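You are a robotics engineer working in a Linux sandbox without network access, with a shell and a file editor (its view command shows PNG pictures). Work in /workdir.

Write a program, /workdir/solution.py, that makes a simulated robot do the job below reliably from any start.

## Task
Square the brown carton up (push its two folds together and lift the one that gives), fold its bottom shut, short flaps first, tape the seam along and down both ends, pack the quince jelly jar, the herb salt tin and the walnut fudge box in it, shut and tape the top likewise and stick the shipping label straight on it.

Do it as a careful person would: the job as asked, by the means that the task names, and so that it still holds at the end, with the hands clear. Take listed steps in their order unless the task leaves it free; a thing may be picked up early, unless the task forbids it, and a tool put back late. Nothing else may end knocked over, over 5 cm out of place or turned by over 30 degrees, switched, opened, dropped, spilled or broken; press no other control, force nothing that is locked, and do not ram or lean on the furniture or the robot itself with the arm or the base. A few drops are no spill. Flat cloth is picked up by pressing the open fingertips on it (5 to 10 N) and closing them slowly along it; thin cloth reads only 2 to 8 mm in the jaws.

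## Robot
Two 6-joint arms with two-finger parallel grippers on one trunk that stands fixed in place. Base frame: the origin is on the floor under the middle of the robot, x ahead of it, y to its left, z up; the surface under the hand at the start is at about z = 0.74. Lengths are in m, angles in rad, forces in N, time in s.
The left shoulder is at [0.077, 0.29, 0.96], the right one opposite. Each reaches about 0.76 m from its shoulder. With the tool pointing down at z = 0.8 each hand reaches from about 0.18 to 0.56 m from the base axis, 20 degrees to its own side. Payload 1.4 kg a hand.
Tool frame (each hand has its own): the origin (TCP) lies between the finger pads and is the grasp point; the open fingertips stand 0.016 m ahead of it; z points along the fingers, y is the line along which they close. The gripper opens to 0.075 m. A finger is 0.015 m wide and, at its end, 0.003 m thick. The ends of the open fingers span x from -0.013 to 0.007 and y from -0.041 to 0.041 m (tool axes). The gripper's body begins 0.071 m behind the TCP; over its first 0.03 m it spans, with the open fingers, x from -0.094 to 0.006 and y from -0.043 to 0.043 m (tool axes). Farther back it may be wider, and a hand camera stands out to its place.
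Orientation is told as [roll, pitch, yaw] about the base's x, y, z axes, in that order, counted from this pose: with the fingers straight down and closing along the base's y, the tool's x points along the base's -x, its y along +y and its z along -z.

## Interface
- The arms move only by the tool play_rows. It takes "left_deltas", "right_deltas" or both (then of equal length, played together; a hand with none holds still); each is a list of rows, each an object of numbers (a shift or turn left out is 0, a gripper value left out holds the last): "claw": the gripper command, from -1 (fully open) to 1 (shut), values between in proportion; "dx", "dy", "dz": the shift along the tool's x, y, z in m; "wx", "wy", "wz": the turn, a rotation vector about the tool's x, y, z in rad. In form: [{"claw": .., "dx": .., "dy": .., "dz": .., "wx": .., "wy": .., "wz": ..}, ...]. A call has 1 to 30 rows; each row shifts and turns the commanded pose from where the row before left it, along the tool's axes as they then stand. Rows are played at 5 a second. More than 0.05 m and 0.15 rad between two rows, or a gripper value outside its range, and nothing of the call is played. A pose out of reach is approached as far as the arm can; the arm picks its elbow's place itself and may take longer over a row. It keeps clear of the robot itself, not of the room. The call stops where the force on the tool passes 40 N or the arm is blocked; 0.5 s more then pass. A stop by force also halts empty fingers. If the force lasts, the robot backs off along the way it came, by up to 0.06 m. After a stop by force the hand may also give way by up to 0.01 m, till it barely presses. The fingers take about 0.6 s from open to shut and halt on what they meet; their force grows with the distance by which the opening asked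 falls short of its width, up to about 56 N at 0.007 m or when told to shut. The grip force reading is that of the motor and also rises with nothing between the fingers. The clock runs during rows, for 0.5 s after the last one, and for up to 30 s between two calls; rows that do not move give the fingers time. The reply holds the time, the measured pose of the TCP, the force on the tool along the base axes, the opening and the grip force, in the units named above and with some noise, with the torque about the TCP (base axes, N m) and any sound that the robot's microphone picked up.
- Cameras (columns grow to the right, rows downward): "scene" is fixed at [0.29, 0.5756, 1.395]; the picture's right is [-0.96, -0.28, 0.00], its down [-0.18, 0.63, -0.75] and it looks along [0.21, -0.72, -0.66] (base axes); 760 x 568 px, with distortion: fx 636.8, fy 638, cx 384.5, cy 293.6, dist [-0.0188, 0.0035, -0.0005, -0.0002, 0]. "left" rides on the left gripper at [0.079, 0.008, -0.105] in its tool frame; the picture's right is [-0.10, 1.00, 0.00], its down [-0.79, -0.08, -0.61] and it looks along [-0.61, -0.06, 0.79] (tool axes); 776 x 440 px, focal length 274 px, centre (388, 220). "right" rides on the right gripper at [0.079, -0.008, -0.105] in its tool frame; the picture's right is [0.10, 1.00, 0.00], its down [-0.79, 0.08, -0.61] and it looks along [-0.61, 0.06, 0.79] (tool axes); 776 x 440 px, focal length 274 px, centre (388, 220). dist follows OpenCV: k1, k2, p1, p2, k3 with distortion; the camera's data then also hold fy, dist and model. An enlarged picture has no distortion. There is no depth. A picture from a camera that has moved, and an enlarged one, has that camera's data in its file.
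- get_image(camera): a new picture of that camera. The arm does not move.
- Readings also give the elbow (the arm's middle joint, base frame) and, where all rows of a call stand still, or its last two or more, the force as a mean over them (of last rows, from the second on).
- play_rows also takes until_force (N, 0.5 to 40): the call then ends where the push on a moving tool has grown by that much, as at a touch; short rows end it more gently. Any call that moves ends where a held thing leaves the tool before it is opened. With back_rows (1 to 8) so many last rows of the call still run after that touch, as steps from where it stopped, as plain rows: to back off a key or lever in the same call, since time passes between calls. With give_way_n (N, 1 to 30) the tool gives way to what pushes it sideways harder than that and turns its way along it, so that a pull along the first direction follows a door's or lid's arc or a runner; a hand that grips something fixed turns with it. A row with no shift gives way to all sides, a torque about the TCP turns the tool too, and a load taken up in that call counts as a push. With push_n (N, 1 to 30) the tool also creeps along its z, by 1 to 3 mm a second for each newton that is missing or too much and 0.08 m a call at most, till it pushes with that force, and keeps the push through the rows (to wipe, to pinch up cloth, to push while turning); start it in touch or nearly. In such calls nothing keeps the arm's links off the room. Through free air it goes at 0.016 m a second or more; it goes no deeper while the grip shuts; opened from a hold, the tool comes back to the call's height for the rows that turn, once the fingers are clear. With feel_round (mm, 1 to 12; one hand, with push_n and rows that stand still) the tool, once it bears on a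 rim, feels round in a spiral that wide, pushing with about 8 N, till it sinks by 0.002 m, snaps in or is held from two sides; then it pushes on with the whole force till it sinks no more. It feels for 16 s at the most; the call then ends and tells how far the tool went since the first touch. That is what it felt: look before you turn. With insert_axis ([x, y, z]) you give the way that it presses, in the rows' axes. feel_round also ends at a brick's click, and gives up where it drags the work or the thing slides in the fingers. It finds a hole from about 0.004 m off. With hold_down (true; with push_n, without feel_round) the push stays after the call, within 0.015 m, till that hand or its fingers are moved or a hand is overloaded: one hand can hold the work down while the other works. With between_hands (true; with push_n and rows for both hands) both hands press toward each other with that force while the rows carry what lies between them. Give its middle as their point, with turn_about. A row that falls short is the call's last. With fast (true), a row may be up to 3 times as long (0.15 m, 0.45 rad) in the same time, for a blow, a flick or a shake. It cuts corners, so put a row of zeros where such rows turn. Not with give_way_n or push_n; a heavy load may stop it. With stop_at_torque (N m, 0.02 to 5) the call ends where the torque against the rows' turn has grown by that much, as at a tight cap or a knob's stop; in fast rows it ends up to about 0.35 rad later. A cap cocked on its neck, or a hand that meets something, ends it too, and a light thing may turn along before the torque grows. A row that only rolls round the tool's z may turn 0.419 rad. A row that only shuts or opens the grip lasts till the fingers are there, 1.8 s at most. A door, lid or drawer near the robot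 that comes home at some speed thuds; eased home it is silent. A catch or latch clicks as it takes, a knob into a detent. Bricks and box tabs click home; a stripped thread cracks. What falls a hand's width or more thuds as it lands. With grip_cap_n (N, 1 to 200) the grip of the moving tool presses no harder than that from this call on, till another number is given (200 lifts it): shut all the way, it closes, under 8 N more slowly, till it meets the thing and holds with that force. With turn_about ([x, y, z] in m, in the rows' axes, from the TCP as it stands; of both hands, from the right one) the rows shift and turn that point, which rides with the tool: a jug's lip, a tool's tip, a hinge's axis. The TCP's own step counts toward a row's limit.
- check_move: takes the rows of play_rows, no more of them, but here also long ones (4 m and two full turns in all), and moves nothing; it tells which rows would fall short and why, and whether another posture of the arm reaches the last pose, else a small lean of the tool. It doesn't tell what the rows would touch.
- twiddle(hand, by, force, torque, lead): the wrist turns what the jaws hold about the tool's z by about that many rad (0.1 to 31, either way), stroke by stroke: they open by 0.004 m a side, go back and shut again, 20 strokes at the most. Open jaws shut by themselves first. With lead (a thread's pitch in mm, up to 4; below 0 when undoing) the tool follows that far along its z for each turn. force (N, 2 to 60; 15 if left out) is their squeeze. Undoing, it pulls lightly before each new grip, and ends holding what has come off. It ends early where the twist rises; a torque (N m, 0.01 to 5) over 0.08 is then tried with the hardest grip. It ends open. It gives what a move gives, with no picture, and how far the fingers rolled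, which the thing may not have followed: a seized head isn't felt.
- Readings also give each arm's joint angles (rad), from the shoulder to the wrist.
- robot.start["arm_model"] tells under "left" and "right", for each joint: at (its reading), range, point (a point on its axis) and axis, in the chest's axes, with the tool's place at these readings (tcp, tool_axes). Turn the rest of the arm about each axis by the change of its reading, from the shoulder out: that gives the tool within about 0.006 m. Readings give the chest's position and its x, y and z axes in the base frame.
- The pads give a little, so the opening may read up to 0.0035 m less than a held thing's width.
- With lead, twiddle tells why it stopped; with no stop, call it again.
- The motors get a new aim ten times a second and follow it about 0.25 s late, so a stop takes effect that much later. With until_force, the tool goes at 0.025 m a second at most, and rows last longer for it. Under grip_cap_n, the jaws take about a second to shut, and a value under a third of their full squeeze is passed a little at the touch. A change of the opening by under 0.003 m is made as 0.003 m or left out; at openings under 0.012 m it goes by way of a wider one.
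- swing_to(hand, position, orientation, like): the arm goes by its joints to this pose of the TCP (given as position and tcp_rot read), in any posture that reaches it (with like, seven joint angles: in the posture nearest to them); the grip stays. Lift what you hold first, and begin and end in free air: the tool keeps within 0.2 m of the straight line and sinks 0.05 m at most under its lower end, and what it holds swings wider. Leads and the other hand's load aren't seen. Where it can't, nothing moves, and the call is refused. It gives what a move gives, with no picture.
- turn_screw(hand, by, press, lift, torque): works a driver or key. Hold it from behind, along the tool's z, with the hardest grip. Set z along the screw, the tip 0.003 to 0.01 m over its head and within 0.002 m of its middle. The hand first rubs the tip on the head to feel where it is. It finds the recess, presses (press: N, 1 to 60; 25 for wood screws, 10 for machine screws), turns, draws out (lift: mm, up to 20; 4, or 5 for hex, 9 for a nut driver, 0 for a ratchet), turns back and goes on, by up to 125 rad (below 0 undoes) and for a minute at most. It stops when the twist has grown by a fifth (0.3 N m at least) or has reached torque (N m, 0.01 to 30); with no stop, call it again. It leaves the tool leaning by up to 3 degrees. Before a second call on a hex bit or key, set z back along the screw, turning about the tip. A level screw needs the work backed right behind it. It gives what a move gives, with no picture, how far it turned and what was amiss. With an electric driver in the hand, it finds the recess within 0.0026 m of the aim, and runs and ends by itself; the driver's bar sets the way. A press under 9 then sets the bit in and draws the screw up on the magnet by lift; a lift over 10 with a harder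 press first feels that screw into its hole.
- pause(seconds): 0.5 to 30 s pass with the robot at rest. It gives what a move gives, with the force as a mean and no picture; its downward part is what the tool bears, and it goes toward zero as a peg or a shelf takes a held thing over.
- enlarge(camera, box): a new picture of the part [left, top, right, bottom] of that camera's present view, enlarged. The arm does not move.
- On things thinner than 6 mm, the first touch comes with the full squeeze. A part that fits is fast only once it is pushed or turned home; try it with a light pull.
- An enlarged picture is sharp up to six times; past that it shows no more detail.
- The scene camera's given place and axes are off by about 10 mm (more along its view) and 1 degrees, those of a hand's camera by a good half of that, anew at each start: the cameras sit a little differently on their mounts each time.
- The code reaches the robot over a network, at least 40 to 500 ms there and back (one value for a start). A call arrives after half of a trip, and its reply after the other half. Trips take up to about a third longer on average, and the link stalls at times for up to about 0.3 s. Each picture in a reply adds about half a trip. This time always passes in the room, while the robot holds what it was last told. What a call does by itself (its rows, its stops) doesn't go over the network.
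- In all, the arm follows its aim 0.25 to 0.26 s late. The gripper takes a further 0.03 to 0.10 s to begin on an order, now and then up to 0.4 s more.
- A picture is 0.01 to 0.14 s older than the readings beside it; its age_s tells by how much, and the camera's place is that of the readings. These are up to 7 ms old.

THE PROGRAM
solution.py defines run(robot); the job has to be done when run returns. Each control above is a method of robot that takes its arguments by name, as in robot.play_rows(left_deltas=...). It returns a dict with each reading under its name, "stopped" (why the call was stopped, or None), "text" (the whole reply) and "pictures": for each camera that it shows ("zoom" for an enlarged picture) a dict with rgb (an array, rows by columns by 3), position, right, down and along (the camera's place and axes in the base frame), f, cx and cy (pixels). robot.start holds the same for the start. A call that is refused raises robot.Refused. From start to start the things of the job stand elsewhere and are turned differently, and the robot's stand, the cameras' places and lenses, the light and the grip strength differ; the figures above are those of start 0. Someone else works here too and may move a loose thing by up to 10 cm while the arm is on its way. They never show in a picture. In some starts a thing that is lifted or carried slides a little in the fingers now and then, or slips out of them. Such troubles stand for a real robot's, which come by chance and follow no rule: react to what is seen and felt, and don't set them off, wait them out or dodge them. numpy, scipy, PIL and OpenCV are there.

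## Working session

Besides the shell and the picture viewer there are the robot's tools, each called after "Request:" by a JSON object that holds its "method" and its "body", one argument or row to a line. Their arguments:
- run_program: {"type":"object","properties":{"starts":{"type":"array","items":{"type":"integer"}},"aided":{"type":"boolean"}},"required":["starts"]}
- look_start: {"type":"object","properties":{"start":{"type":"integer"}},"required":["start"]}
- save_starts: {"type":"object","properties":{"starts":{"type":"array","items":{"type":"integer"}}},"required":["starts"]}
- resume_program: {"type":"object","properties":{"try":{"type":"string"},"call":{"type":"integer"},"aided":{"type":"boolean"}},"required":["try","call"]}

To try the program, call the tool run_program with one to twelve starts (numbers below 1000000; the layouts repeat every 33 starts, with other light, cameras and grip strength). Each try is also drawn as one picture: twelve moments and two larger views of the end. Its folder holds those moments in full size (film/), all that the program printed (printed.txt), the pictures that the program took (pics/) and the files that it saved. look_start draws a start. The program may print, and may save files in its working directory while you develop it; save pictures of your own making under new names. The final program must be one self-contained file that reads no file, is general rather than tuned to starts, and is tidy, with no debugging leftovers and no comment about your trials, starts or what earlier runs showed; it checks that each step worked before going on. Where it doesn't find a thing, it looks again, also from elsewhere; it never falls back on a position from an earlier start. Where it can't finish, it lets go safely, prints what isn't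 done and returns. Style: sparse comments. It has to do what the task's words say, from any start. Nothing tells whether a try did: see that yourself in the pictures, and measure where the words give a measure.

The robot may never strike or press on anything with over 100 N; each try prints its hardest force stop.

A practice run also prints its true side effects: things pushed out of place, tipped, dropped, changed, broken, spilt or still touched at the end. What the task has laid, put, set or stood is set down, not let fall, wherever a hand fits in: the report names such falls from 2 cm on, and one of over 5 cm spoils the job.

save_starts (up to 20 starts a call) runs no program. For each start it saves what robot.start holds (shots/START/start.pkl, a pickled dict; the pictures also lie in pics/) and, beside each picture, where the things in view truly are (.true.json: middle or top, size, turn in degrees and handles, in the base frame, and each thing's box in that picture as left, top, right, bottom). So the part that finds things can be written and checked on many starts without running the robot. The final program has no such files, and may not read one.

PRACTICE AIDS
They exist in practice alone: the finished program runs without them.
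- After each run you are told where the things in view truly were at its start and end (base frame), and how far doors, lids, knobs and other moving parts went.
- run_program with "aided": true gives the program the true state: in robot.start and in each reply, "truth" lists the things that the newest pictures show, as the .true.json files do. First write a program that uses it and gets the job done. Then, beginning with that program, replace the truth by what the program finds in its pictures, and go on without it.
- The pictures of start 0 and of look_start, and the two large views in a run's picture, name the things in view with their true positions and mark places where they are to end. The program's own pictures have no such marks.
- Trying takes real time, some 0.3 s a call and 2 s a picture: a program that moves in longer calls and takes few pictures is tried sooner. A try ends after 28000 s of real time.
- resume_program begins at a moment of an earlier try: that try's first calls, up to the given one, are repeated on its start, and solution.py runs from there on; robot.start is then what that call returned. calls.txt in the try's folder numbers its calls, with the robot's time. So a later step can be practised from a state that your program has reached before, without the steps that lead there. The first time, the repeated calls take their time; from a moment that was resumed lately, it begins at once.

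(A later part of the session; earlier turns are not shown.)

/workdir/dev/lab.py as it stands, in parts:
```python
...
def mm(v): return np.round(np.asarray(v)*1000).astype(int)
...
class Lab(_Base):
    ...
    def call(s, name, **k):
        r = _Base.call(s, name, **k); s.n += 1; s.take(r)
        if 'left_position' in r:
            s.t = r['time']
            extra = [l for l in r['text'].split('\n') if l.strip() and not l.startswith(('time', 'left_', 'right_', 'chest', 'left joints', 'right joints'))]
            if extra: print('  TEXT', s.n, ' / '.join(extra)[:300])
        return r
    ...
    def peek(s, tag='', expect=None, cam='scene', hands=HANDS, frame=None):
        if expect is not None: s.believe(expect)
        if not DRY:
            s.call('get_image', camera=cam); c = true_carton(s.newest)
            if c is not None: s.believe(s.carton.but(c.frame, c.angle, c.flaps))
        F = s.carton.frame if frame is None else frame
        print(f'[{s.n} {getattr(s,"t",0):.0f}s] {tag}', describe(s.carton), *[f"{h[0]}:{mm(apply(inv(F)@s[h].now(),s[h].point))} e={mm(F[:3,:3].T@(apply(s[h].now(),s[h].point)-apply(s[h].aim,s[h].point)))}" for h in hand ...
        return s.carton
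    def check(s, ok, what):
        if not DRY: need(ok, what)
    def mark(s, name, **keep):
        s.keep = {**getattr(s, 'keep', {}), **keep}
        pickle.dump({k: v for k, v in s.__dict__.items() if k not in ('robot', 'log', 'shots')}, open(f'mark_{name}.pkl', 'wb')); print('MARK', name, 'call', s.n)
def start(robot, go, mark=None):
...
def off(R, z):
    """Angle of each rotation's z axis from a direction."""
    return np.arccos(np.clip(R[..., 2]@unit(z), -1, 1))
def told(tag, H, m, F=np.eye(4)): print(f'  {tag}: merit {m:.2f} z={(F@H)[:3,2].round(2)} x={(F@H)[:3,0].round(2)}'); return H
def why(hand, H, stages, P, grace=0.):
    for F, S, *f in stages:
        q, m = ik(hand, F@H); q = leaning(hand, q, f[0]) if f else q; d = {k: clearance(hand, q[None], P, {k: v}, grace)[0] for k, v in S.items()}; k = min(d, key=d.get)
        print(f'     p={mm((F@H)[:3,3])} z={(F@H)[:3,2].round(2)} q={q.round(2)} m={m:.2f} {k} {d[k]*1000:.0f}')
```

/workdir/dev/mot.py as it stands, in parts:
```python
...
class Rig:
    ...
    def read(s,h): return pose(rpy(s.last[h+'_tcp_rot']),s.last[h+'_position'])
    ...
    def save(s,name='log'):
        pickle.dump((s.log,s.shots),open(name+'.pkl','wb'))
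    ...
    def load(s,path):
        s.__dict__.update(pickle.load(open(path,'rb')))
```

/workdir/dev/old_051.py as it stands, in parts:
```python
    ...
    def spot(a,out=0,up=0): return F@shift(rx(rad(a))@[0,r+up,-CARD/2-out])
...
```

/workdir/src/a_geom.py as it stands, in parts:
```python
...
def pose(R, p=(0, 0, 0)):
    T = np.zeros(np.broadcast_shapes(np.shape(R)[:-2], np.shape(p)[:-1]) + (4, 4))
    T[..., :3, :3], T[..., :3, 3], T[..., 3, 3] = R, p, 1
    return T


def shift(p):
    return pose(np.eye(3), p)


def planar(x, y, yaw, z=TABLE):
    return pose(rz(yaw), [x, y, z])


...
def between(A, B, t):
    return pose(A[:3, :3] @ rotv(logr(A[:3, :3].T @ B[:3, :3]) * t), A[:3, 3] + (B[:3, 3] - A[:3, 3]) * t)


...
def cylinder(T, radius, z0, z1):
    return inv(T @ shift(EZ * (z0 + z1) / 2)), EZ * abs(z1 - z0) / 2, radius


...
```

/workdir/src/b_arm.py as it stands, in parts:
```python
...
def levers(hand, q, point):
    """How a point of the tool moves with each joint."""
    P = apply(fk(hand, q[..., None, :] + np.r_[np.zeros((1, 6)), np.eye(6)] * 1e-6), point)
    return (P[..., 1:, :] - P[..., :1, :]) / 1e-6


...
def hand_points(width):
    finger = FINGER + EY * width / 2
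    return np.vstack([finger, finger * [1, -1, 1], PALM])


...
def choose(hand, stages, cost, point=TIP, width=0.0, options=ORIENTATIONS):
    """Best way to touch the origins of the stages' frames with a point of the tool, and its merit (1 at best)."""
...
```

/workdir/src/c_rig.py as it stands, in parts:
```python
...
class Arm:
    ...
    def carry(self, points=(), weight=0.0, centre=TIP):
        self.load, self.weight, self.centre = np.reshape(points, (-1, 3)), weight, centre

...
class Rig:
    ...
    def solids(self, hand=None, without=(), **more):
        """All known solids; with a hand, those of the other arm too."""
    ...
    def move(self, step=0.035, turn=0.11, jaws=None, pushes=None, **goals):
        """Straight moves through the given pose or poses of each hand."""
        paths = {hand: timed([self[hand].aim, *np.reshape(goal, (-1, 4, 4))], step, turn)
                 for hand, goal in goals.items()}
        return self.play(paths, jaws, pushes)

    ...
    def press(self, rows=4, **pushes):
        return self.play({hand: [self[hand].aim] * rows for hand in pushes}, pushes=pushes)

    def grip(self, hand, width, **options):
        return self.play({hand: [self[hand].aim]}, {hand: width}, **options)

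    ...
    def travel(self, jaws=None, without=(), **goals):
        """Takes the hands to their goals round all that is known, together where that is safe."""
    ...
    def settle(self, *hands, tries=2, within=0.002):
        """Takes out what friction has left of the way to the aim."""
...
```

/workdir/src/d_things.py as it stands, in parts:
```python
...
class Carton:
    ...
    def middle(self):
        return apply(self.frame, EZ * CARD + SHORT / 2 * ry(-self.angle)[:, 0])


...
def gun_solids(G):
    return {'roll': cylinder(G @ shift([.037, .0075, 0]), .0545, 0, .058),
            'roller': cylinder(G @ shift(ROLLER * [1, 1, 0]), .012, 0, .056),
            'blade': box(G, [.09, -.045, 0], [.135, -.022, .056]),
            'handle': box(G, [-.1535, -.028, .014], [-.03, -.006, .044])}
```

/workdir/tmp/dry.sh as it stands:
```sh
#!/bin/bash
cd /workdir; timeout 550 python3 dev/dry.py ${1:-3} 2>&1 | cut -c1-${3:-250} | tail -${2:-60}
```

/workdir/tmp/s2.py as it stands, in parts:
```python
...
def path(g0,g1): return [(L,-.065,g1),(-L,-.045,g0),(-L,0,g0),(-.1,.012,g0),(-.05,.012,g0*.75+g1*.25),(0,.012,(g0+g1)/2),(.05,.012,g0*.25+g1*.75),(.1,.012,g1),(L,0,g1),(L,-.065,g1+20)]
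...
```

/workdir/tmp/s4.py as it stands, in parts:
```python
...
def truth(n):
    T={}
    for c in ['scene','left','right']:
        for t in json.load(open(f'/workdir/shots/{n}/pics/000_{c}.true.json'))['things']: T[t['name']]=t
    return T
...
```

View /workdir/runs/063_start3/film.png

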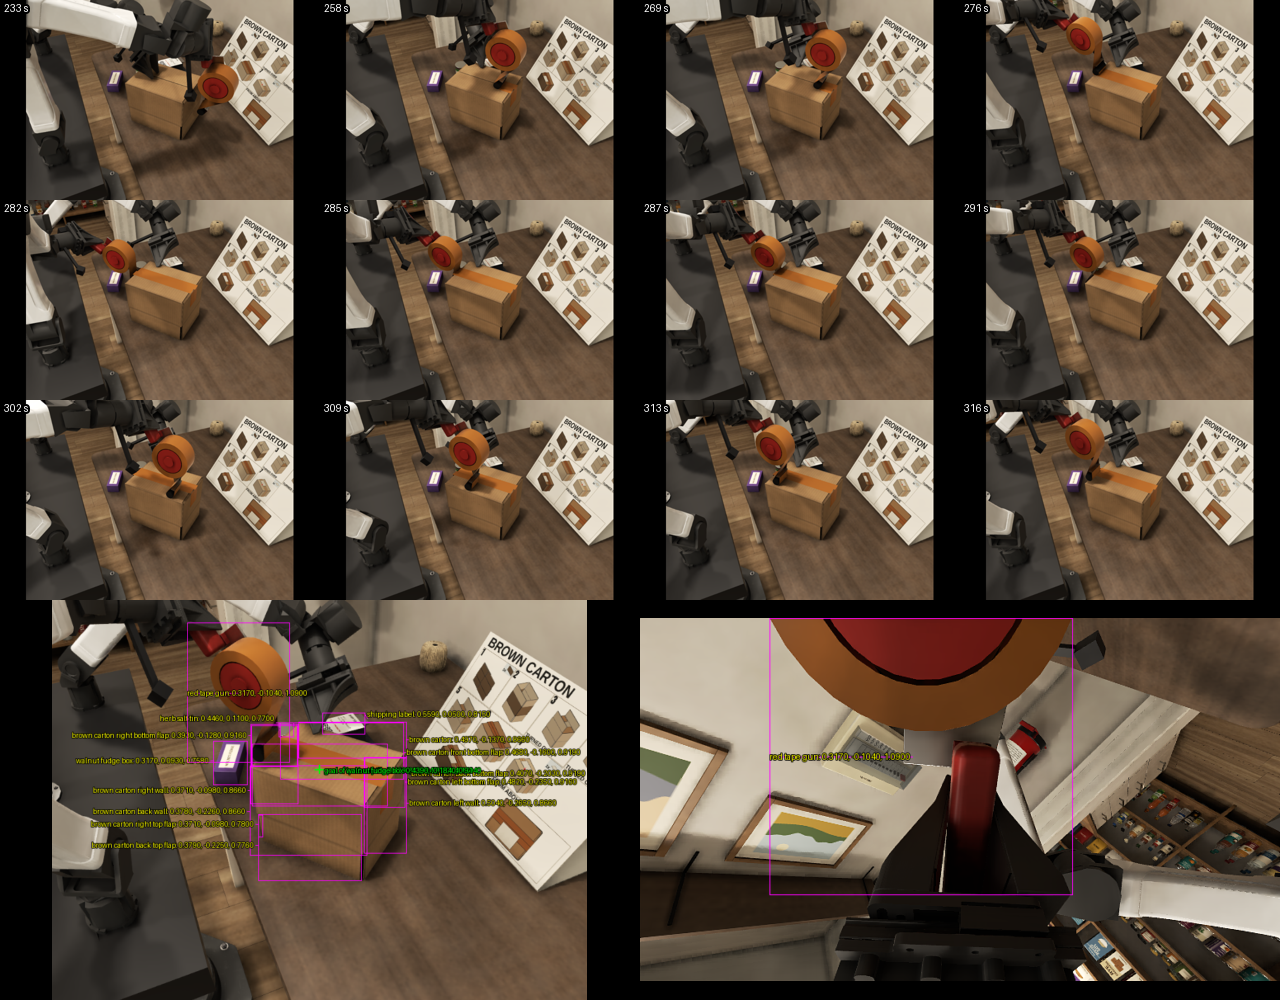

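```bash
cd /workdir; cat runs/063_start3/printed.txt | cut -c1-260 | tail -30; python tmp/t64.py | cut -c1-200
```

```text
  press: merit 0.62 z=[-0.11 -0.9  -0.42] x=[-0.9   0.28 -0.35]
[166 269s] left on mid=[ 438 -181  866] x=[-0.62  0.78 -0.  ] y=[ 0.  0. -1.] wall=87.8 bb=90 fb=90 lb=90 rb=90 l:[ 57 -50  -6] e=[ 2  3 -6] r:[-56   2  11] e=[ 4  2 -1]
  TEXT 167 heard: rip, rip, rip
[168 273s] (98, 12, 43) mid=[ 438 -181  866] x=[-0.62  0.78 -0.  ] y=[ 0.  0. -1.] wall=87.8 bb=90 fb=90 lb=90 rb=90 l:[ 57 -50  -6] e=[ 2  3 -6] r:[95  3 10] e=[-3  3 -2]
[170 276s] (110, 8.4, 42) mid=[ 438 -181  866] x=[-0.62  0.78 -0.  ] y=[ 0.  0. -1.] wall=87.8 bb=90 fb=90 lb=90 rb=90 l:[ 57 -50  -6] e=[ 2  3 -6] r:[103   3  11] e=[-7  3  3]
  TEXT 171 heard: rip
[172 279s] (120.5, -9, 36) mid=[ 438 -181  866] x=[-0.62  0.78 -0.  ] y=[ 0.  0. -1.] wall=87.8 bb=90 fb=90 lb=90 rb=90 l:[ 57 -49  -6] e=[ 2  4 -6] r:[119   2 -11] e=[-1  2 -2]
  TEXT 173 heard: rip
[174 282s] (120.5, -62, 30) mid=[ 438 -181  866] x=[-0.62  0.78 -0.  ] y=[ 0.  0. -1.] wall=87.8 bb=90 fb=90 lb=90 rb=90 l:[ 57 -49  -6] e=[ 2  4 -6] r:[121   1 -68] e=[ 1  1 -6]
MARK down call 174
[176 283s] (120.5, -62, 38) mid=[ 438 -181  866] x=[-0.62  0.78 -0.  ] y=[ 0.  0. -1.] wall=87.8 bb=90 fb=90 lb=90 rb=90 l:[ 57 -49  -6] e=[ 2  4 -6] r:[120  -1 -58] e=[-1 -1  4]
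[178 285s] (120.5, -62, 46) mid=[ 438 -181  866] x=[-0.62  0.78 -0.  ] y=[ 0.  0. -1.] wall=87.8 bb=90 fb=90 lb=90 rb=90 l:[ 57 -49  -6] e=[ 2  4 -6] r:[119  -1 -57] e=[-2 -1  5]
  TEXT 179 heard: snap
[180 286s] (120.5, -62, 54) mid=[ 438 -181  866] x=[-0.62  0.78 -0.  ] y=[ 0. -0. -1.] wall=87.8 bb=90 fb=90 lb=90 rb=90 l:[ 57 -49  -6] e=[ 2  4 -6] r:[120  -2 -56] e=[-1 -2  6]
[182 288s] (120.5, -62, 62) mid=[ 438 -182  866] x=[-0.62  0.78  0.  ] y=[-0. -0. -1.] wall=87.8 bb=90 fb=90 lb=90 rb=90 l:[ 57 -49  -6] e=[ 2  4 -6] r:[121 -13 -47] e=[  1 -13  15]
[184 291s] (145.5, -62, 62) mid=[ 438 -182  866] x=[-0.62  0.78  0.  ] y=[-0. -0. -1.] wall=87.8 bb=90 fb=90 lb=90 rb=90 l:[ 57 -49  -6] e=[ 2  4 -6] r:[147  -2 -62] e=[ 2 -2  0]
MARK cut call 186
[189 298s] (-80, 12, 70) mid=[ 438 -181  866] x=[-0.62  0.78 -0.  ] y=[ 0. -0. -1.] wall=87.8 bb=90 fb=90 lb=90 rb=90 l:[ 57 -94  -6] e=[ 2  4 -6] r:[-80   3  11] e=[ 0  3 -1]
[191 302s] (-57, 12, 60) mid=[ 438 -181  866] x=[-0.62  0.78 -0.  ] y=[ 0. -0. -1.] wall=87.8 bb=90 fb=90 lb=90 rb=90 l:[ 57 -94  -6] e=[ 2  4 -6] r:[-57   1  11] e=[ 0  1 -1]
[193 305s] (-24, 12, 60) mid=[ 438 -181  866] x=[-0.62  0.78 -0.  ] y=[ 0. -0. -1.] wall=87.8 bb=90 fb=90 lb=90 rb=90 l:[ 57 -94  -6] e=[ 2  4 -6] r:[-23   1  11] e=[ 1  1 -1]
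[195 309s] (19, 12, 60) mid=[ 438 -181  866] x=[-0.62  0.78 -0.  ] y=[ 0. -0. -1.] wall=87.8 bb=90 fb=90 lb=90 rb=90 l:[ 57 -94  -6] e=[ 2  4 -6] r:[21  1 12] e=[2 1 0]
[197 312s] (72, 12, 60) mid=[ 438 -181  866] x=[-0.62  0.78 -0.  ] y=[ 0. -0. -1.] wall=87.8 bb=90 fb=90 lb=90 rb=90 l:[ 57 -94  -6] e=[ 2  4 -6] r:[70 -4 12] e=[-2 -4  0]
[199 315s] (92, 30, 55) mid=[ 438 -181  866] x=[-0.62  0.78 -0.  ] y=[ 0. -0. -1.] wall=87.8 bb=90 fb=90 lb=90 rb=90 l:[ 57 -94  -6] e=[ 2  4 -6] r:[96  0 25] e=[ 4  0 -5]
['jar', 'tin', 'box', 'label', 'stand', 'carton']
     p=[361 -87 870] z=[ 0.79 -0.57 -0.22] q=[ 1.13  0.61  2.3  -1.09  2.05 -0.79] m=0.45 carton right 15
     p=[361 -87 910] z=[ 0.79 -0.57 -0.22] q=[ 1.13  0.47  2.29 -0.93  2.05 -0.79] m=0.60 carton right 15
     p=[368 -81 919] z=[ 0.71 -0.64 -0.3 ] q=[ 1.02  0.33  2.28 -0.71  1.84 -0.42] m=0.78 carton right 15
     p=[374 -77 915] z=[ 0.61 -0.72 -0.34] q=[ 0.89  0.3   2.27 -0.65  1.59 -0.09] m=0.78 carton right 15
     p=[379 -73 888] z=[ 0.5  -0.8  -0.33] q=[ 0.76  0.4   2.29 -0.78  1.34  0.24] m=0.75 carton right 15
     p=[381 -71 860] z=[ 0.41 -0.87 -0.26] q=[ 0.66  0.59  2.29 -1.01  1.12  0.6 ] m=0.52 carton right 15
     p=[381 -71 820] z=[ 0.41 -0.87 -0.26] q=[ 0.66  0.75  2.27 -1.15  1.12  0.6 ] m=0.38 box 0 11
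     p=[ 502 -284  867] z=[0.66 0.75 0.  ] q=[-0.36  0.98  2.09 -1.5   0.36  1.57] m=0.03 carton left 12
     p=[ 502 -284  907] z=[0.66 0.75 0.  ] q=[-0.36  0.83  2.14 -1.4   0.36  1.57] m=0.13 carton left 12
     p=[ 509 -278  921] z=[ 0.6   0.7  -0.38] q=[-0.32  0.52  1.95 -0.09  0.54  0.91] m=0.51 carton left 12
     p=[ 517 -272  922] z=[ 0.44  0.57 -0.7 ] q=[-0.23  0.56  1.59  0.59  0.86  0.75] m=0.82 carton left 12
     p=[ 524 -267  898] z=[ 0.19  0.37 -0.91] q=[-0.13  0.78  1.17  1.05  1.17  0.77] m=0.49 carton left 12
     p=[ 529 -262  872] z=[-0.11  0.14 -0.98] q=[-0.04  1.3   0.24  1.72  1.44  0.86] m=-0.18 carton left 8
     p=[ 529 -262  832] z=[-0.11  0.14 -0.98] q=[-0.04  1.27  0.45  1.53  1.44  0.86] m=0.00 carton left 12
0 0 0 0 left [20 40 -1] 0.55 right [80  0  1] -0.61
0 0 0 8 left [20 50 -1] 0.70 right [80  0  1] -0.80
0 0 -20 0 left [10 60 -1] 0.00 right [70  0  1] 0.45
0 0 -20 8 left [10 60 -1] 0.00 right [80  0  1] 0.44
0 0 -35 0 left [10 70 -1] 0.00 right [80 10  1] 0.55
0 0 -35 8 left [30 40 -1] 0.14 right [80  0  1] 0.48
-0.02 -0.04 0 0 left [20 50 -1] 0.75 right [80  0  1] -0.03
-0.02 -0.04 0 8 left [20 50 -1] 0.75 right [80  0  1] -0.68
-0.02 -0.04 -20 0 left [30 30 -1] 0.38 right [70  0  1] 0.47
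-0.02 -0.04 -20 8 left [20 50 -1] 0.56 right [80  0  1] 0.48
0 -0.04 -35 0 left [20 60 -1] 0.04 right [70  0  1] 0.47
0 -0.04 -35 8 left [30 50 -1] 0.38 right [80  0  1] 0.48
```

```bash
cd /workdir
cat > tmp/l2.py <<'E'
import json,numpy as np
for n in range(33):
    T={}
    for c in ['scene','left','right']:
        for t in json.load(open(f'/workdir/shots/{n}/pics/000_{c}.true.json'))['things']: T[t['name']]=t
    out=f'{n:2d}'
    for k,v in T.items():
        s=k.split()[-1]
        if 'centre' in v and s in('carton','jar','tin','box','label','gun','stand') :
            out+=f" {s[:3]}({v['centre'][0]*1000:.0f},{v['centre'][1]*1000:.0f}"+(f",{v['yaw']:.0f})" if s not in('jar','tin') else ')')
    print(out)
    if n==3:
        for k,v in T.items():
            if 'carton' not in k: print('     ',v)
E
python tmp/l2.py | cut -c1-330
```

```text
 0 car(514,-99,-78) jar(470,96) tin(494,234) box(373,190,99) lab(607,147,-79) sta(636,152,-79) gun(503,-435,12)
 1 car(445,-71,-110) jar(416,130) tin(387,230) box(278,198,121) lab(533,115,-71) sta(561,125,-71)
 2 car(441,-183,-95) jar(452,32) tin(469,134) box(365,72,-101) lab(550,42,-82)
 3 car(445,-167,-90) jar(446,10) tin(446,110) box(317,93,64) lab(559,50,-90) sta(589,50,-90)
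      {'name': 'quince jelly jar', 'centre': [0.446, 0.01, 0.777], 'size': [0.054, 0.054, 0.075], 'yaw': -90.0, 'tilt': 0, 'foot_top_z': [0.74, 0.815], 'box': [452, 202, 495, 241]}
      {'name': 'herb salt tin', 'centre': [0.446, 0.11, 0.77], 'size': [0.052, 0.052, 0.06], 'yaw': -90.0, 'tilt': 0, 'foot_top_z': [0.74, 0.8], 'box': [511, 209, 564, 260]}
      {'name': 'walnut fudge box', 'centre': [0.317, 0.093, 0.758], 'size': [0.11, 0.05, 0.036], 'yaw': 64.0, 'tilt': 0, 'foot_top_z': [0.74, 0.776], 'box': [524, 104, 620, 193]}
      {'name': 'shipping label', 'centre': [0.559, 0.05, 0.815], 'size': [0.064, 0.1, 0.0], 'yaw': -90.0, 'tilt': 0, 'foot_top_z': [0.814, 0.816], 'box': [449, 289, 464, 316]}
      {'name': 'label stand', 'centre': [0.589, 0.05, 0.777], 'size': [0.09, 0.105, 0.075], 'yaw': -90.0, 'tilt': 0, 'foot_top_z': [0.74, 0.815], 'box': [431, 258, 465, 321]}
 4 car(491,-227,-78) jar(430,-26) tin(452,89) box(325,-50,148) lab(554,-35,-88) gun(452,-558,-2) sta(584,-34,-88)
 5 car(521,-193,-63) jar(480,84) tin(509,181) box(391,123,-75) lab(624,106,-102) gun(552,-523,23)
 6 jar(498,165) tin(504,246) box(386,179,-61) lab(625,173,-104)
 7 car(436,-164,-112) jar(376,45) tin(426,150) box(309,150,83) lab(548,61,-106)
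 8 car(474,5,-108) jar(434,180) tin(456,279) box(327,229,-44) lab(598,188,-73) sta(626,197,-73)
 9 car(469,-104,-73) jar(448,170) tin(439,277) box(339,169,48) lab(557,213,-127)
10 car(390,-141,-98) jar(410,42) tin(431,174) box(298,104,-179) lab(543,110,-110)
11 car(408,-154,-63) jar(406,98) tin(418,211) box(269,144,-151) lab(539,139,-92) gun(445,-483,-1)
12 car(474,-157,-88) jar(440,65) tin(459,162) box(342,68,-76) lab(566,74,-104)
13 car(440,-147,-117) jar(431,80) tin(446,167) box(323,119,-41) lab(547,43,-81)
14 car(438,-75,-79) jar(455,98) tin(482,192) box(341,183,-23) lab(593,167,-99) gun(456,-439,-15)
15 car(488,-129,-116) jar(504,52) tin(504,151) box(406,82,-73) lab(616,69,-98)
16 car(504,-198,-99) jar(449,20) tin(415,137) box(325,97,109) lab(553,39,-109) sta(581,30,-109)
17 car(475,-179,-75) jar(468,86) tin(442,177) box(319,128,90) lab(570,93,-81)
18 car(413,-213,-83) jar(396,10) tin(423,139) box(293,52,30) lab(496,36,-111)
19 car(467,-61,-87) jar(458,126) tin(437,228) box(331,201,-79) lab(564,147,-81) sta(593,152,-81)
20 car(427,-97,-85) jar(446,132) tin(439,212) box(337,160,11) lab(553,185,-118)
21 car(419,-21,-63) jar(451,168) tin(447,286) box(327,249,-121) lab(565,207,-87) sta(594,208,-87)
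22 car(478,-128,-61) jar(492,51) tin(483,140) box(384,78,113) lab(612,91,-119)
23 car(543,-111,-108) jar(519,63) tin(540,164) box(432,134,-95) lab(681,127,-122)
24 car(422,-152,-168) jar(589,59) tin(676,151) box(570,179,-122) lab(685,-24,-156) gun(295,-372,-51)
25 car(446,-51,-60) jar(437,116) tin(440,205) box(332,191,-96) lab(598,132,-53) sta(622,150,-53)
26 car(454,-63,-114) jar(457,129) tin(475,209) box(342,216,-138) lab(574,174,-103)
27 car(496,-17,-90) jar(496,160) tin(496,260) box(399,229,-113) lab(609,200,-90)
28 car(502,-115,-70) jar(441,62) tin(459,178) box(369,151,-92) lab(566,78,-80) sta(595,83,-80)
29 car(485,-181,-96) jar(428,45) tin(423,160) box(318,101,-73) lab(546,116,-88)
30 car(446,-157,-74) jar(497,137) tin(508,229) box(394,142,68) lab(630,141,-111)
31 car(505,-193,-108) jar(453,38) tin(451,116) box(344,11,-157) lab(560,26,-98) sta(589,21,-98) gun(443,-567,5)
32 car(522,-169,-85) jar(526,30) tin(513,106) box(362,15,91) lab(646,14,-104) gun(502,-483,3)
```

```bash
cd /workdir
cat > solution.py <<'E'
import sys; sys.path.insert(0,'/workdir/dev')
from lab import *
def run(robot): start(robot,go,'/workdir/runs/063_start3/mark_cut.pkl')
REST=np.array([0,-.1,1.7,1.1,1.57,0])
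def lid(c): return c.frame@pose(np.c_[EX,EZ,-EY],inv(c.frame)[:3,:3]@(c.middle()-c.frame[:3,3])-EY*LID)
def go(g):
    HG=g.keep['HG']; G1=planar(.348,-.669,rad(27)); L,R=g['left'],g['right']
    g.press(left=0*EZ); g.move(left=shift(EZ*.03)@L.aim); g.travel(left=fk('left',REST))
    g.check(not g.travel(right=shift(EZ*.04)@G1@HG),'gun way'); g.move(right=shift(EZ*.004)@G1@HG,step=.012); R.carry(); R.point=TIP
    g.move(right=G1@HG,step=.005); g.grip('right',.055); g.move(right=shift(EZ*.07)@G1@HG); g.call('get_image',camera='right'); print(g.truth.get('red tape gun'))
    g.things['gun']=gun_solids(G1); g.peek('gun back'); g.mark('gun'); go2(g)
def go2(g):
    c=g.carton; B=lid(c); a=.006; P0=B@shift([0,a,-.093]); P1=planar(.465,-.19,rad(135),TABLE+.096)@shift([0,-a,0]); up=EZ*.06
    F={'left':shift([.1085,0,0]),'right':shift([-.1085,0,0])}; H={}
    def drum(P): return g.solids(without=['carton'],drum={0:cylinder(P@pose(ry(np.pi/2)),.135,-.1085,.1085)})
    for h in HANDS:
        n=P0[:3,0]*SIDE[h]; out=shift(-n*.02)
        st=[(out@P0@F[h],g.solids())]+[(P@F[h],drum(P),n*12) for P in (P0,shift(up)@P0,shift(up)@P1,P1)]
        H[h]=told(h,*choose(h,st,lambda R:.35*off(R,EX*SIDE[h])),P0); why(h,H[h],st,hand_points(0)[30:])
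    def both(P,out=0): return {h:P@shift(-EX*SIDE[h]*out)@F[h]@H[h] for h in HANDS}
    def sq(P,f,w=0): return {h:P[:3,0]*SIDE[h]*f+EZ*w for h in HANDS}
    g.travel(**both(P0,.02),jaws={h:0 for h in HANDS}); g.move(**both(P0,.004),step=.01); g.settle(*HANDS); g.peek('near',frame=P0)
    g.move(**both(P0),step=.005,pushes=sq(P0,3)); g.peek('touch',frame=P0); g.press(6,**sq(P0,11)); g.peek('squeezed',frame=P0); del g.things['carton']
    for t in (.3,.6,1):
        P=shift(up*t)@between(P0,P1,t*.5); g.move(**both(P),step=.01,pushes=sq(P,11,.6)); g.peek(f'up {t}',frame=P)
    P=shift(up)@P1; g.move(**both(P),step=.01,pushes=sq(P,11,.6)); g.peek('over',frame=P)
    for t in (.5,0):
        P=shift(up*t)@P1; g.move(**both(P),step=.01,pushes=sq(P,11,.6*t)); g.peek(f'down {t}',frame=P)
    g.press(**sq(P1,0)); g.move(**both(P1,.025),step=.01); g.peek('free',frame=P1); g.mark('turned')
E
bash tmp/dry.sh 3 60 220
```

```text
  CLOSE 193 {'r:table': 2}
  CLOSE 194 {'r:table': 2}
{'name': 'red tape gun', 'centre': [0.332, -0.049, 1.005], 'size': [0.307, 0.125, 0.058], 'yaw': -49.0, 'tilt': 91, 'foot_top_z': [0.84, 1.17], 'handles': [[0.293, -0.003, 1.079]]}
[196 20s] gun back mid=[ 438 -182  866] x=[-0.62  0.78  0.  ] y=[-0. -0. -1.] wall=87.8 bb=90 fb=90 lb=90 rb=90 l:[ 431 -157 -166] e=[8 0 3] r:[-338   38  500] e=[ -5 -14   2]
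MARK gun call 196
  left: merit 0.46 z=[ 0.64 -0.71 -0.3 ] x=[-0.67 -0.7   0.25]
     p=[345 -71 832] z=[ 0.64 -0.71 -0.3 ] q=[ 0.82  0.79  2.48 -1.4   1.55  1.83] m=0.14 slab 15
     p=[357 -87 832] z=[ 0.64 -0.71 -0.3 ] q=[ 0.82  0.79  2.35 -1.41  1.59  1.84] m=0.21 drum 0 0
     p=[357 -87 892] z=[ 0.64 -0.71 -0.3 ] q=[ 0.82  0.53  2.4  -1.18  1.59  1.84] m=0.23 drum 0 0
     p=[383 -97 900] z=[ 0.71 -0.63 -0.3 ] q=[ 0.84  0.54  2.31 -1.09  1.69  1.88] m=0.19 drum 0 0
     p=[383 -97 840] z=[ 0.71 -0.63 -0.3 ] q=[ 0.84  0.77  2.28 -1.31  1.69  1.88] m=0.19 drum 0 0
  right: merit 0.00 z=[ 0.13  0.86 -0.5 ] x=[0.55 0.35 0.76]
     p=[ 509 -300  834] z=[ 0.13  0.86 -0.5 ] q=[-0.38  1.05  1.34  1.11  0.56  1.65] m=0.41 carton left 18
     p=[ 497 -285  834] z=[ 0.13  0.86 -0.5 ] q=[-0.3   1.    1.52  1.13  0.58  1.65] m=0.36 drum 0 0
     p=[ 497 -285  894] z=[ 0.13  0.86 -0.5 ] q=[-0.3   0.86  1.49  1.29  0.58  1.65] m=0.36 drum 0 0
     p=[ 544 -278  902] z=[ 0.04  0.87 -0.5 ] q=[-0.24  1.14  0.91  1.66  0.61  1.55] m=0.00 drum 0 0
     p=[ 544 -278  842] z=[ 0.04  0.87 -0.5 ] q=[-0.24  1.26  0.95  1.51  0.61  1.55] m=0.14 drum 0 0
  CLOSE 198 {'l:right': 2, 'r:left': 1}
  CLOSE 199 {'l:right': 2, 'r:left': 1}
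  CLOSE 200 {'l:right': 2, 'r:left': 1}
[200 28s] near mid=[ 438 -182  866] x=[-0.62  0.78  0.  ] y=[-0. -0. -1.] wall=87.8 bb=90 fb=90 lb=90 rb=90 l:[110   0  -7] e=[-2  0 -7] r:[-111   -2    6] e=[ 2 -2  6]
  CLOSE 201 {'l:right': 0, 'r:left': 0}
[201 29s] touch mid=[ 438 -182  866] x=[-0.62  0.78  0.  ] y=[-0. -0. -1.] wall=87.8 bb=90 fb=90 lb=90 rb=90 l:[100  -2   4] e=[-8 -2  4] r:[-95  -1   3] e=[13 -1  3]
  CLOSE 202 {'l:right': 0, 'r:left': 0}
[202 31s] squeezed mid=[ 438 -182  866] x=[-0.62  0.78  0.  ] y=[-0. -0. -1.] wall=87.8 bb=90 fb=90 lb=90 rb=90 l:[86 -9 33] e=[-22  -9  33] r:[-65   3  -2] e=[43  3 -2]
[203 33s] up 0.3 mid=[ 438 -182  866] x=[-0.62  0.78  0.  ] y=[-0. -0. -1.] wall=87.8 bb=90 fb=90 lb=90 rb=90 l:[91 -8 48] e=[-17  -8  48] r:[-70  -1   6] e=[38 -1  6]
[204 35s] up 0.6 mid=[ 438 -182  866] x=[-0.62  0.78  0.  ] y=[-0. -0. -1.] wall=87.8 bb=90 fb=90 lb=90 rb=90 l:[91 -9 50] e=[-18  -9  50] r:[-70  -1   6] e=[38 -1  6]
[205 37s] up 1 mid=[ 438 -182  866] x=[-0.62  0.78  0.  ] y=[-0. -0. -1.] wall=87.8 bb=90 fb=90 lb=90 rb=90 l:[86 -9 58] e=[-22  -9  58] r:[-68   0  -7] e=[40  0 -7]
[206 38s] over mid=[ 438 -182  866] x=[-0.62  0.78  0.  ] y=[-0. -0. -1.] wall=87.8 bb=90 fb=90 lb=90 rb=90 l:[ 87 -10  39] e=[-21 -10  39] r:[-68  -3  -7] e=[40 -3 -7]
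[207 40s] down 0.5 mid=[ 438 -182  866] x=[-0.62  0.78  0.  ] y=[-0. -0. -1.] wall=87.8 bb=90 fb=90 lb=90 rb=90 l:[ 86 -10  43] e=[-22 -10  43] r:[-63   1 -18] e=[ 45   1 -18]
[208 42s] down 0 mid=[ 438 -182  866] x=[-0.62  0.78  0.  ] y=[-0. -0. -1.] wall=87.8 bb=90 fb=90 lb=90 rb=90 l:[ 86 -10  41] e=[-23 -10  41] r:[-61   3 -21] e=[ 48   3 -21]
FAILED the right hand cannot reach
Traceback (most recent call last):
  File "/workdir/dev/dry.py", line 38, in <module>
    d=Dummy(int(sys.argv[1])); runpy.run_path('/workdir/solution.py')['run'](d); print('dry ok',d.t)
                               ~~~~~~~~~~~~~~~~~~~~~~~~~~~~~~~~~~~~~~~~~~~~~^^^
  File "/workdir/solution.py", line 3, in run
    def run(robot): start(robot,go,'/workdir/runs/063_start3/mark_cut.pkl')
                    ~~~~~^^^^^^^^^^^^^^^^^^^^^^^^^^^^^^^^^^^^^^^^^^^^^^^^^^
  File "/workdir/dev/lab.py", line 84, in start
    try: go(g)
         ~~^^^
  File "/workdir/solution.py", line 11, in go
    g.things['gun']=gun_solids(G1); g.peek('gun back'); g.mark('gun'); go2(g)
                                                                       ~~~^^^
  File "/workdir/solution.py", line 29, in go2
    g.press(**sq(P1,0)); g.move(**both(P1,.025),step=.01); g.peek('free',frame=P1); g.mark('turned')
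                         ~~~~~~^^^^^^^^^^^^^^^^^^^^^^^^^^
  File "/workdir/src/c_rig.py", line 137, in move
    return self.play(paths, jaws, pushes)
           ~~~~~~~~~^^^^^^^^^^^^^^^^^^^^^
  File "/workdir/dev/lab.py", line 60, in play
    return _Base.play(s, paths, jaws, pushes, **o)
           ~~~~~~~~~~^^^^^^^^^^^^^^^^^^^^^^^^^^^^^
  File "/workdir/src/c_rig.py", line 110, in play
    need(ik(hand, np.array(path))[1].min() > -0.02, f'the {hand} hand cannot reach')
    ~~~~^^^^^^^^^^^^^^^^^^^^^^^^^^^^^^^^^^^^^^^^^^^^^^^^^^^^^^^^^^^^^^^^^^^^^^^^^^^^
  File "/workdir/src/a_geom.py", line 20, in need
    raise Failed(what)
lab.Failed: the right hand cannot reach
```

```bash
cd /workdir; cat > tmp/t65.py <<'E'
import sys,json; sys.path.insert(0,'/workdir/dev')
from lab import *
k=pickle.load(open('/workdir/runs/063_start3/mark_cut.pkl','rb')); g=Lab.__new__(Lab); g.__dict__.update(k)
def drum(P,ax): return g.solids(without=['carton'],drum={0:cylinder(P@pose(ry(np.pi/2) if ax==0 else rx(np.pi/2)),(.135,.15)[ax],-(.1085,.076)[ax],(.1085,.076)[ax])})
for x,y,az in ((.438,-.182,128),(.44,-.18,135),(.465,-.19,135),(.44,-.22,135)):
  for ax in (0,1):
    P0=planar(x,y,rad(az),.828); P1=planar(x-.02,y+.0,rad(az+(-15,15)[ax]),.836); up=EZ*.06; out=[]
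    for h in HANDS:
        n=(EX,-EY)[ax]*SIDE[h]; F=shift(-n*(.1085,.076)[ax])
        st=[(P0@shift(-n*.02)@F,drum(P0,ax))]+[(P@F,drum(P,ax),P[:3,:3]@n*8) for P in (P0,shift(up)@P0,shift(up)@P1,P1)]
        H,m=choose(h,st,lambda R:.35*off(R,n)); T=P0@F@H; q=ik(h,T)[0]; J=levers(h,q,TIP); C=J@(J/STIFFNESS).T
        out.append(f"{h} m={m:.2f} off={deg(off(H[:3,:3],n)):.0f} x={T[:3,0].round(1)} give={mm(P0[:3,:3].T@C@P0[:3,:3]@n*8)}")
    print(x,y,az,ax,*out)
E
python tmp/t65.py
```

```text
Traceback (most recent call last):
  File "/workdir/tmp/t65.py", line 11, in <module>
    H,m=choose(h,st,lambda R:.35*off(R,n)); T=P0@F@H; q=ik(h,T)[0]; J=levers(h,q,TIP); C=J@(J/STIFFNESS).T
                                                                                            ~^~~~~~~~~~
ValueError: operands could not be broadcast together with shapes (6,3) (6,) 
```

```bash
cd /workdir; sed -i 's|C=J@(J/STIFFNESS).T|C=J.T@(J/STIFFNESS[:,None])|' tmp/t65.py; python tmp/t65.py
```

```text
0.438 -0.182 128 0 left m=0.46 off=12 x=[-0.7 -0.4 -0.7] give=[-19  -6  33] right m=0.00 off=45 x=[0.7 0.3 0.7] give=[ 29   3 -10]
0.438 -0.182 128 1 left m=0.00 off=28 x=[ 0.6 -0.2 -0.7] give=[ 6 48  3] right m=0.68 off=19 x=[-0.5  0.6  0.6] give=[-8 -8  1]
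0.44 -0.18 135 0 left m=0.49 off=30 x=[ 0.8  0.4 -0.4] give=[-21  -7  35] right m=-0.00 off=50 x=[0.7 0.3 0.6] give=[30  2 -9]
0.44 -0.18 135 1 left m=0.00 off=21 x=[ 0.3 -0.1 -0.9] give=[12 46  4] right m=0.80 off=19 x=[-0.3  0.6  0.7] give=[-3 -6  4]
0.465 -0.19 135 0 left m=0.46 off=10 x=[-0.6 -0.4 -0.7] give=[-18  -6  33] right m=0.00 off=54 x=[0.5 0.5 0.7] give=[31  0 -7]
0.465 -0.19 135 1 left m=0.00 off=22 x=[ 0.3 -0.1 -1. ] give=[13 49  0] right m=0.77 off=17 x=[-0.3  0.7  0.7] give=[-1 -7  4]
0.44 -0.22 135 0 left m=0.51 off=15 x=[-0.7 -0.7  0.2] give=[-16 -11  28] right m=0.00 off=55 x=[0.5 0.4 0.8] give=[29  0 -9]
0.44 -0.22 135 1 left m=0.00 off=18 x=[ 0.6 -0.3 -0.8] give=[14 48  2] right m=0.80 off=21 x=[0.1 0.3 0.9] give=[ 1 -6  3]
```

```bash
cd /workdir; python - <<'E'
s=open('tmp/t65.py').read()
s=s.replace("[(P@F,drum(P,ax),P[:3,:3]@n*8) for P in (P0,shift(up)@P0,shift(up)@P1,P1)]","[s for P in (P0,shift(up)@P0,shift(up)@P1,P1) for s in ((P@F,drum(P,ax)),(P@F,BODY,P[:3,:3]@n*8))]").replace("def drum","BODY={k:v for k,v in FIXTURES.items() if k!='table'}\ndef drum")
open('tmp/t65.py','w').write(s)
E
python tmp/t65.py
```

```text
0.438 -0.182 128 0 left m=0.88 off=18 x=[-0.8 -0.5 -0.2] give=[-20  -8  32] right m=0.81 off=54 x=[-0.4  0.5  0.7] give=[29  1 -1]
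0.438 -0.182 128 1 left m=0.61 off=56 x=[-0.9  0.2 -0.4] give=[11 56  3] right m=0.88 off=20 x=[-0.5  0.7  0.5] give=[-8 -8  2]
0.44 -0.18 135 0 left m=0.88 off=23 x=[ 0.4  0.6 -0.7] give=[-25   1  39] right m=0.62 off=59 x=[-0.7  0.4  0.6] give=[25 -3 -6]
0.44 -0.18 135 1 left m=0.87 off=48 x=[-1.   0.1 -0.2] give=[13 49  4] right m=0.88 off=15 x=[-0.7  0.6 -0.5] give=[-4 -8  8]
0.465 -0.19 135 0 left m=0.88 off=17 x=[-0.8 -0.6 -0.2] give=[-21 -11  33] right m=0.55 off=63 x=[-0.9  0.2 -0.2] give=[31 -4  0]
0.465 -0.19 135 1 left m=0.67 off=55 x=[-0.9  0.2 -0.5] give=[14 57  4] right m=0.88 off=14 x=[-0.5  0.3 -0.8] give=[ -2 -10  11]
0.44 -0.22 135 0 left m=0.88 off=17 x=[-0.8 -0.6 -0.2] give=[-22 -12  33] right m=0.55 off=64 x=[-1.   0.2 -0.2] give=[34 -1  2]
0.44 -0.22 135 1 left m=0.59 off=26 x=[ 0.8 -0.2 -0.5] give=[15 52  3] right m=0.88 off=17 x=[-0.6  0.4 -0.7] give=[ 1 -9  9]
```

```bash
cd /workdir; python - <<'E'
s=open('solution.py').read()
s=s.replace("[(P@F[h],drum(P),n*12) for P in (P0,shift(up)@P0,shift(up)@P1,P1)]","[s for P in (P0,shift(up)@P0,shift(up)@P1,P1) for s in ((P@F[h],drum(P)),(P@F[h],BODY,n*9))]").replace("def lid","BODY={k:v for k,v in FIXTURES.items() if k!='table'}\ndef lid")
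s=s.replace("planar(.465,-.19,rad(135),TABLE+.096)","planar(.43,-.18,rad(120),TABLE+.096)").replace(",11",",9").replace("; why(h,H[h],st,hand_points(0)[30:])","")
open('solution.py','w').write(s)
E
bash tmp/dry.sh 3 60 220 | grep -v '^\['
```

```text
  CLOSE 187 {'l:(front, bottom)': 0, 'l:(right, bottom)': 1, 'l:load': -17}
  CLOSE 188 {'l:load': -10}
  CLOSE 189 {'l:load': 0}
  CLOSE 192 {'r:table': 0}
  CLOSE 193 {'r:table': 2}
  CLOSE 194 {'r:table': 2}
{'name': 'red tape gun', 'centre': [0.332, -0.049, 1.005], 'size': [0.307, 0.125, 0.058], 'yaw': -49.0, 'tilt': 91, 'foot_top_z': [0.84, 1.17], 'handles': [[0.293, -0.003, 1.079]]}
MARK gun call 196
  left: merit 0.88 z=[ 0.59 -0.75 -0.31] x=[-0.81 -0.56 -0.2 ]
  right: merit 0.83 z=[ 0.2   0.91 -0.37] x=[-0.71  0.4   0.58]
  CLOSE 198 {'l:right': 2, 'r:left': 0}
  CLOSE 199 {'l:right': 2, 'r:left': 0}
  CLOSE 200 {'l:right': 2, 'r:left': 0}
  CLOSE 201 {'l:right': 0, 'r:left': 0}
  CLOSE 202 {'l:right': 0, 'r:left': 0}
MARK turned call 210
dry ok 45.10000000000001
```

Request:
{"method": "resume_program", "body": {
  "try": "063_start3",
  "call": 186,
  "aided": true
}}

```text
start 3: the program ran to its end; ended at 343 s after 35 calls; force stops 0; side effects: none; picture: runs/064_start3/film.png
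truly, at the start (base frame, m): brown carton middle [0.445, -0.167, 0.742], turned -90.0 degrees; quince jelly jar middle [0.446, 0.01, 0.777], turned -90.0 degrees; brown carton inside top [0.398, -0.167, 0.816], turned -90.0 degrees; herb salt tin middle [0.446, 0.11, 0.77], turned -90.0 degrees; walnut fudge box middle [0.317, 0.093, 0.758], turned 64.0 degrees; shipping label middle [0.559, 0.05, 0.815], turned -90.0 degrees; brown carton left bottom flap middle [0.359, -0.135, 0.748], turned to 0.0 degrees (shut 90.0, open 0.0); brown carton front bottom flap middle [0.355, -0.167, 0.742], turned to 0.0 degrees (shut 90.0, open 0.0); brown carton left wall middle [0.445, -0.135, 0.748], turned to 2.0 degrees (shut 90.0, open 0.0); brown carton back bottom flap middle [0.355, -0.312, 0.751], turned to 0.0 degrees (shut 90.0, open 0.0); brown carton right bottom flap middle [0.359, -0.345, 0.744], turned to -0.0 degrees (shut 90.0, open 0.0); brown carton back wall middle [0.445, -0.312, 0.751], turned to 178.0 degrees (shut 90.0, open 0.0); brown carton left top flap middle [0.532, -0.135, 0.748], turned to 0.0 degrees (shut 90.0, open 0.0); brown carton front top flap middle [0.536, -0.167, 0.742], turned to 0.0 degrees (shut 90.0, open 0.0); brown carton right wall middle [0.445, -0.345, 0.744], turned to 2.0 degrees (shut 90.0, open 0.0); label stand middle [0.589, 0.05, 0.777], turned -90.0 degrees
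truly, at the end (base frame, m): brown carton middle [0.508, -0.144, 0.866], turned 117.0 degrees; herb salt tin middle [0.446, 0.11, 0.77], turned -90.0 degrees; walnut fudge box middle [0.317, 0.093, 0.758], turned 64.0 degrees; shipping label middle [0.559, 0.05, 0.815], turned -90.0 degrees; brown carton left wall middle [0.49, -0.271, 0.866], turned to 87.8 degrees (shut 90.0, open 0.0); brown carton right wall middle [0.391, -0.081, 0.866], turned to 87.8 degrees (shut 90.0, open 0.0); brown carton left top flap middle [0.49, -0.272, 0.78], turned to -1.2 degrees (shut 90.0, open 0.0); brown carton left bottom flap middle [0.474, -0.238, 0.916], turned to 90.0 degrees (shut 90.0, open 0.0); brown carton right bottom flap middle [0.407, -0.115, 0.916], turned to 90.0 degrees (shut 90.0, open 0.0); brown carton back wall middle [0.373, -0.208, 0.866], turned to 92.2 degrees (shut 90.0, open 0.0); brown carton back bottom flap middle [0.406, -0.191, 0.919], turned to 90.2 degrees (shut 90.0, open 0.0); brown carton front bottom flap middle [0.475, -0.161, 0.919], turned to 90.3 degrees (shut 90.0, open 0.0); brown carton back top flap middle [0.374, -0.208, 0.776], turned to 0.9 degrees (shut 90.0, open 0.0); brown carton front top flap middle [0.507, -0.144, 0.776], turned to 0.6 degrees (shut 90.0, open 0.0); label stand middle [0.589, 0.05, 0.777], turned -90.0 degrees; carton leaflet middle [0.805, -0.24, 0.873], turned -90.0 degrees
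truly, parts that move: brown carton left bottom flap turns from 90 (shut) to 0 (open) degrees: 0 at the start, 0 to 90 on the way, 90 at the end; brown carton front bottom flap turns from 90 (shut) to 0 (open) degrees: 0 at the start, 0 to 90.3 on the way, 90.3 at the end; brown carton left wall turns from 90 (shut) to 0 (open) degrees: 2 at the start, 2 to 87.8 on the way, 87.8 at the end; brown carton back bottom flap turns from 90 (shut) to 0 (open) degrees: 0 at the start, 0 to 90.3 on the way, 90.2 at the end; brown carton right bottom flap turns from 90 (shut) to 0 (open) degrees: -0 at the start, -0 to 90 on the way, 90 at the end; brown carton back wall turns from 90 (shut) to 0 (open) degrees: 178 at the start, 92.2 to 178 on the way, 92.2 at the end; brown carton left top flap turns from 90 (shut) to 0 (open) degrees: 0 at the start, -1.3 to 0 on the way, -1.2 at the end; brown carton front top flap turns from 90 (shut) to 0 (open) degrees: 0 at the start, -0.1 to 0.6 on the way, 0.6 at the end
{'name': 'red tape gun', 'centre': [0.352, -0.665, 0.769], 'size': [0.307, 0.125, 0.058], 'yaw': 30.0, 'tilt': 0, 'foot_top_z': [0.74, 0.798], 'handles': [[0.28, -0.728, 0.769]]}
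[197 313s] gun back mid=[ 438 -181  866] x=[-0.62  0.78  0.  ] y=[-0.  0. -1.] wall=87.8 bb=90 fb=90 lb=90 rb=90 l:[ 423 -156 -168] e=[0 1 2] r:[-332   58  496] e=[ 1  7 -2]
MARK gun call 197
  left: merit 0.88 z=[ 0.59 -0.75 -0.3 ] x=[-0.8  -0.49 -0.35]
  right: merit 0.83 z=[ 0.2   0.91 -0.37] x=[-0.71  0.39  0.59]
[202 323s] near mid=[ 437 -181  866] x=[-0.62  0.78  0.  ] y=[-0.  0. -1.] wall=87.8 bb=90 fb=90 lb=90 rb=90 l:[114   1  -2] e=[ 1  1 -2] r:[-112    0    2] e=[0 0 2]
[204 324s] touch mid=[ 437 -180  866] x=[-0.62  0.78  0.  ] y=[-0.  0. -1.] wall=87.8 bb=90 fb=90 lb=90 rb=90 l:[109   1   1] e=[1 1 1] r:[-109   -1    0] e=[-1 -1  0]
[206 327s] squeezed mid=[ 437 -180  866] x=[-0.62  0.78  0.  ] y=[ 0.  0. -1.] wall=87.8 bb=90 fb=90 lb=90 rb=90 l:[108   0   2] e=[-1  0  2] r:[-108   -1    0] e=[ 0 -1  0]
[208 329s] up 0.3 mid=[ 439 -181  874] x=[-0.59  0.81  0.07] y=[-0.04  0.06 -1.  ] wall=87.8 bb=90 fb=90 lb=90 rb=90 l:[107  -3   3] e=[-2 -3  3] r:[-108    3   -5] e=[ 0  3 -5]
[210 331s] up 0.6 mid=[ 440 -181  890] x=[-0.58  0.8   0.14] y=[-0.07  0.12 -0.99] wall=87.8 bb=90 fb=90 lb=90 rb=90 l:[106  -1   7] e=[-2 -1  7] r:[-109    3   -9] e=[ 0  3 -9]
[212 333s] up 1 mid=[ 441 -179  915] x=[-0.55  0.82  0.14] y=[-0.07  0.12 -0.99] wall=87.8 bb=90 fb=90 lb=90 rb=90 l:[106  -2   7] e=[-2 -2  7] r:[-108    3  -10] e=[  0   3 -10]
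[214 335s] over mid=[ 442 -175  919] x=[-0.49  0.86  0.13] y=[-0.05  0.12 -0.99] wall=87.8 bb=90 fb=90 lb=90 rb=90 l:[107  -3   5] e=[-2 -3  5] r:[-108    3   -9] e=[ 1  3 -9]
[216 337s] down 0.5 mid=[ 437 -175  866] x=[-0.46  0.89  0.  ] y=[-0.  0. -1.] wall=87.8 bb=90 fb=90 lb=90 rb=90 l:[107  -3   4] e=[-1 -3  4] r:[-108    3   -2] e=[ 0  3 -2]
[218 339s] down 0 mid=[ 442 -180  866] x=[-0.46  0.89  0.  ] y=[-0.  0. -1.] wall=87.8 bb=90 fb=90 lb=90 rb=90 l:[100  -5  32] e=[-8 -5 32] r:[-114    3   -3] e=[-6  3 -3]
[221 343s] free mid=[ 441 -176  866] x=[-0.46  0.89  0.  ] y=[-0.  0. -1.] wall=87.8 bb=90 fb=90 lb=90 rb=90 l:[135   3  -5] e=[ 1  3 -5] r:[-133    0   -1] e=[ 0  0 -1]
MARK turned call 221
```

```bash
cd /workdir; ls runs/064_start3/pics | grep png; python - <<'E'
from PIL import Image
import glob
f=sorted(glob.glob('runs/064_start3/film/*.png')); print(f, Image.open(f[0]).size)
f=f[6:12]; W=Image.new('RGB',(1500,760))
for i,p in enumerate(f):
    im=Image.open(p); w,h=im.size; W.paste(im.crop((int(w*.15),int(h*.05),int(w*.9),int(h*.8))).resize((500,380)),(i%3*500,i//3*380))
W.save('tmp/a.png')
E
```

```text
223_left.png
234_right.png
235_scene.png
240_scene.png
242_scene.png
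244_scene.png
246_scene.png
248_scene.png
250_scene.png
252_scene.png
254_scene.png
256_scene.png
259_scene.png
['runs/064_start3/film/00_258s.png', 'runs/064_start3/film/01_273s.png', 'runs/064_start3/film/02_305s.png', 'runs/064_start3/film/03_313s.png', 'runs/064_start3/film/04_323s.png', 'runs/064_start3/film/05_327s.png', 'runs/064_start3/film/06_329s.png', 'runs/064_start3/film/07_333s.png', 'runs/064_start3/film/08_335s.png', 'runs/064_start3/film/09_337s.png', 'runs/064_start3/film/10_343s.png', 'runs/064_start3/film/11_343s.png'] (640, 400)
```

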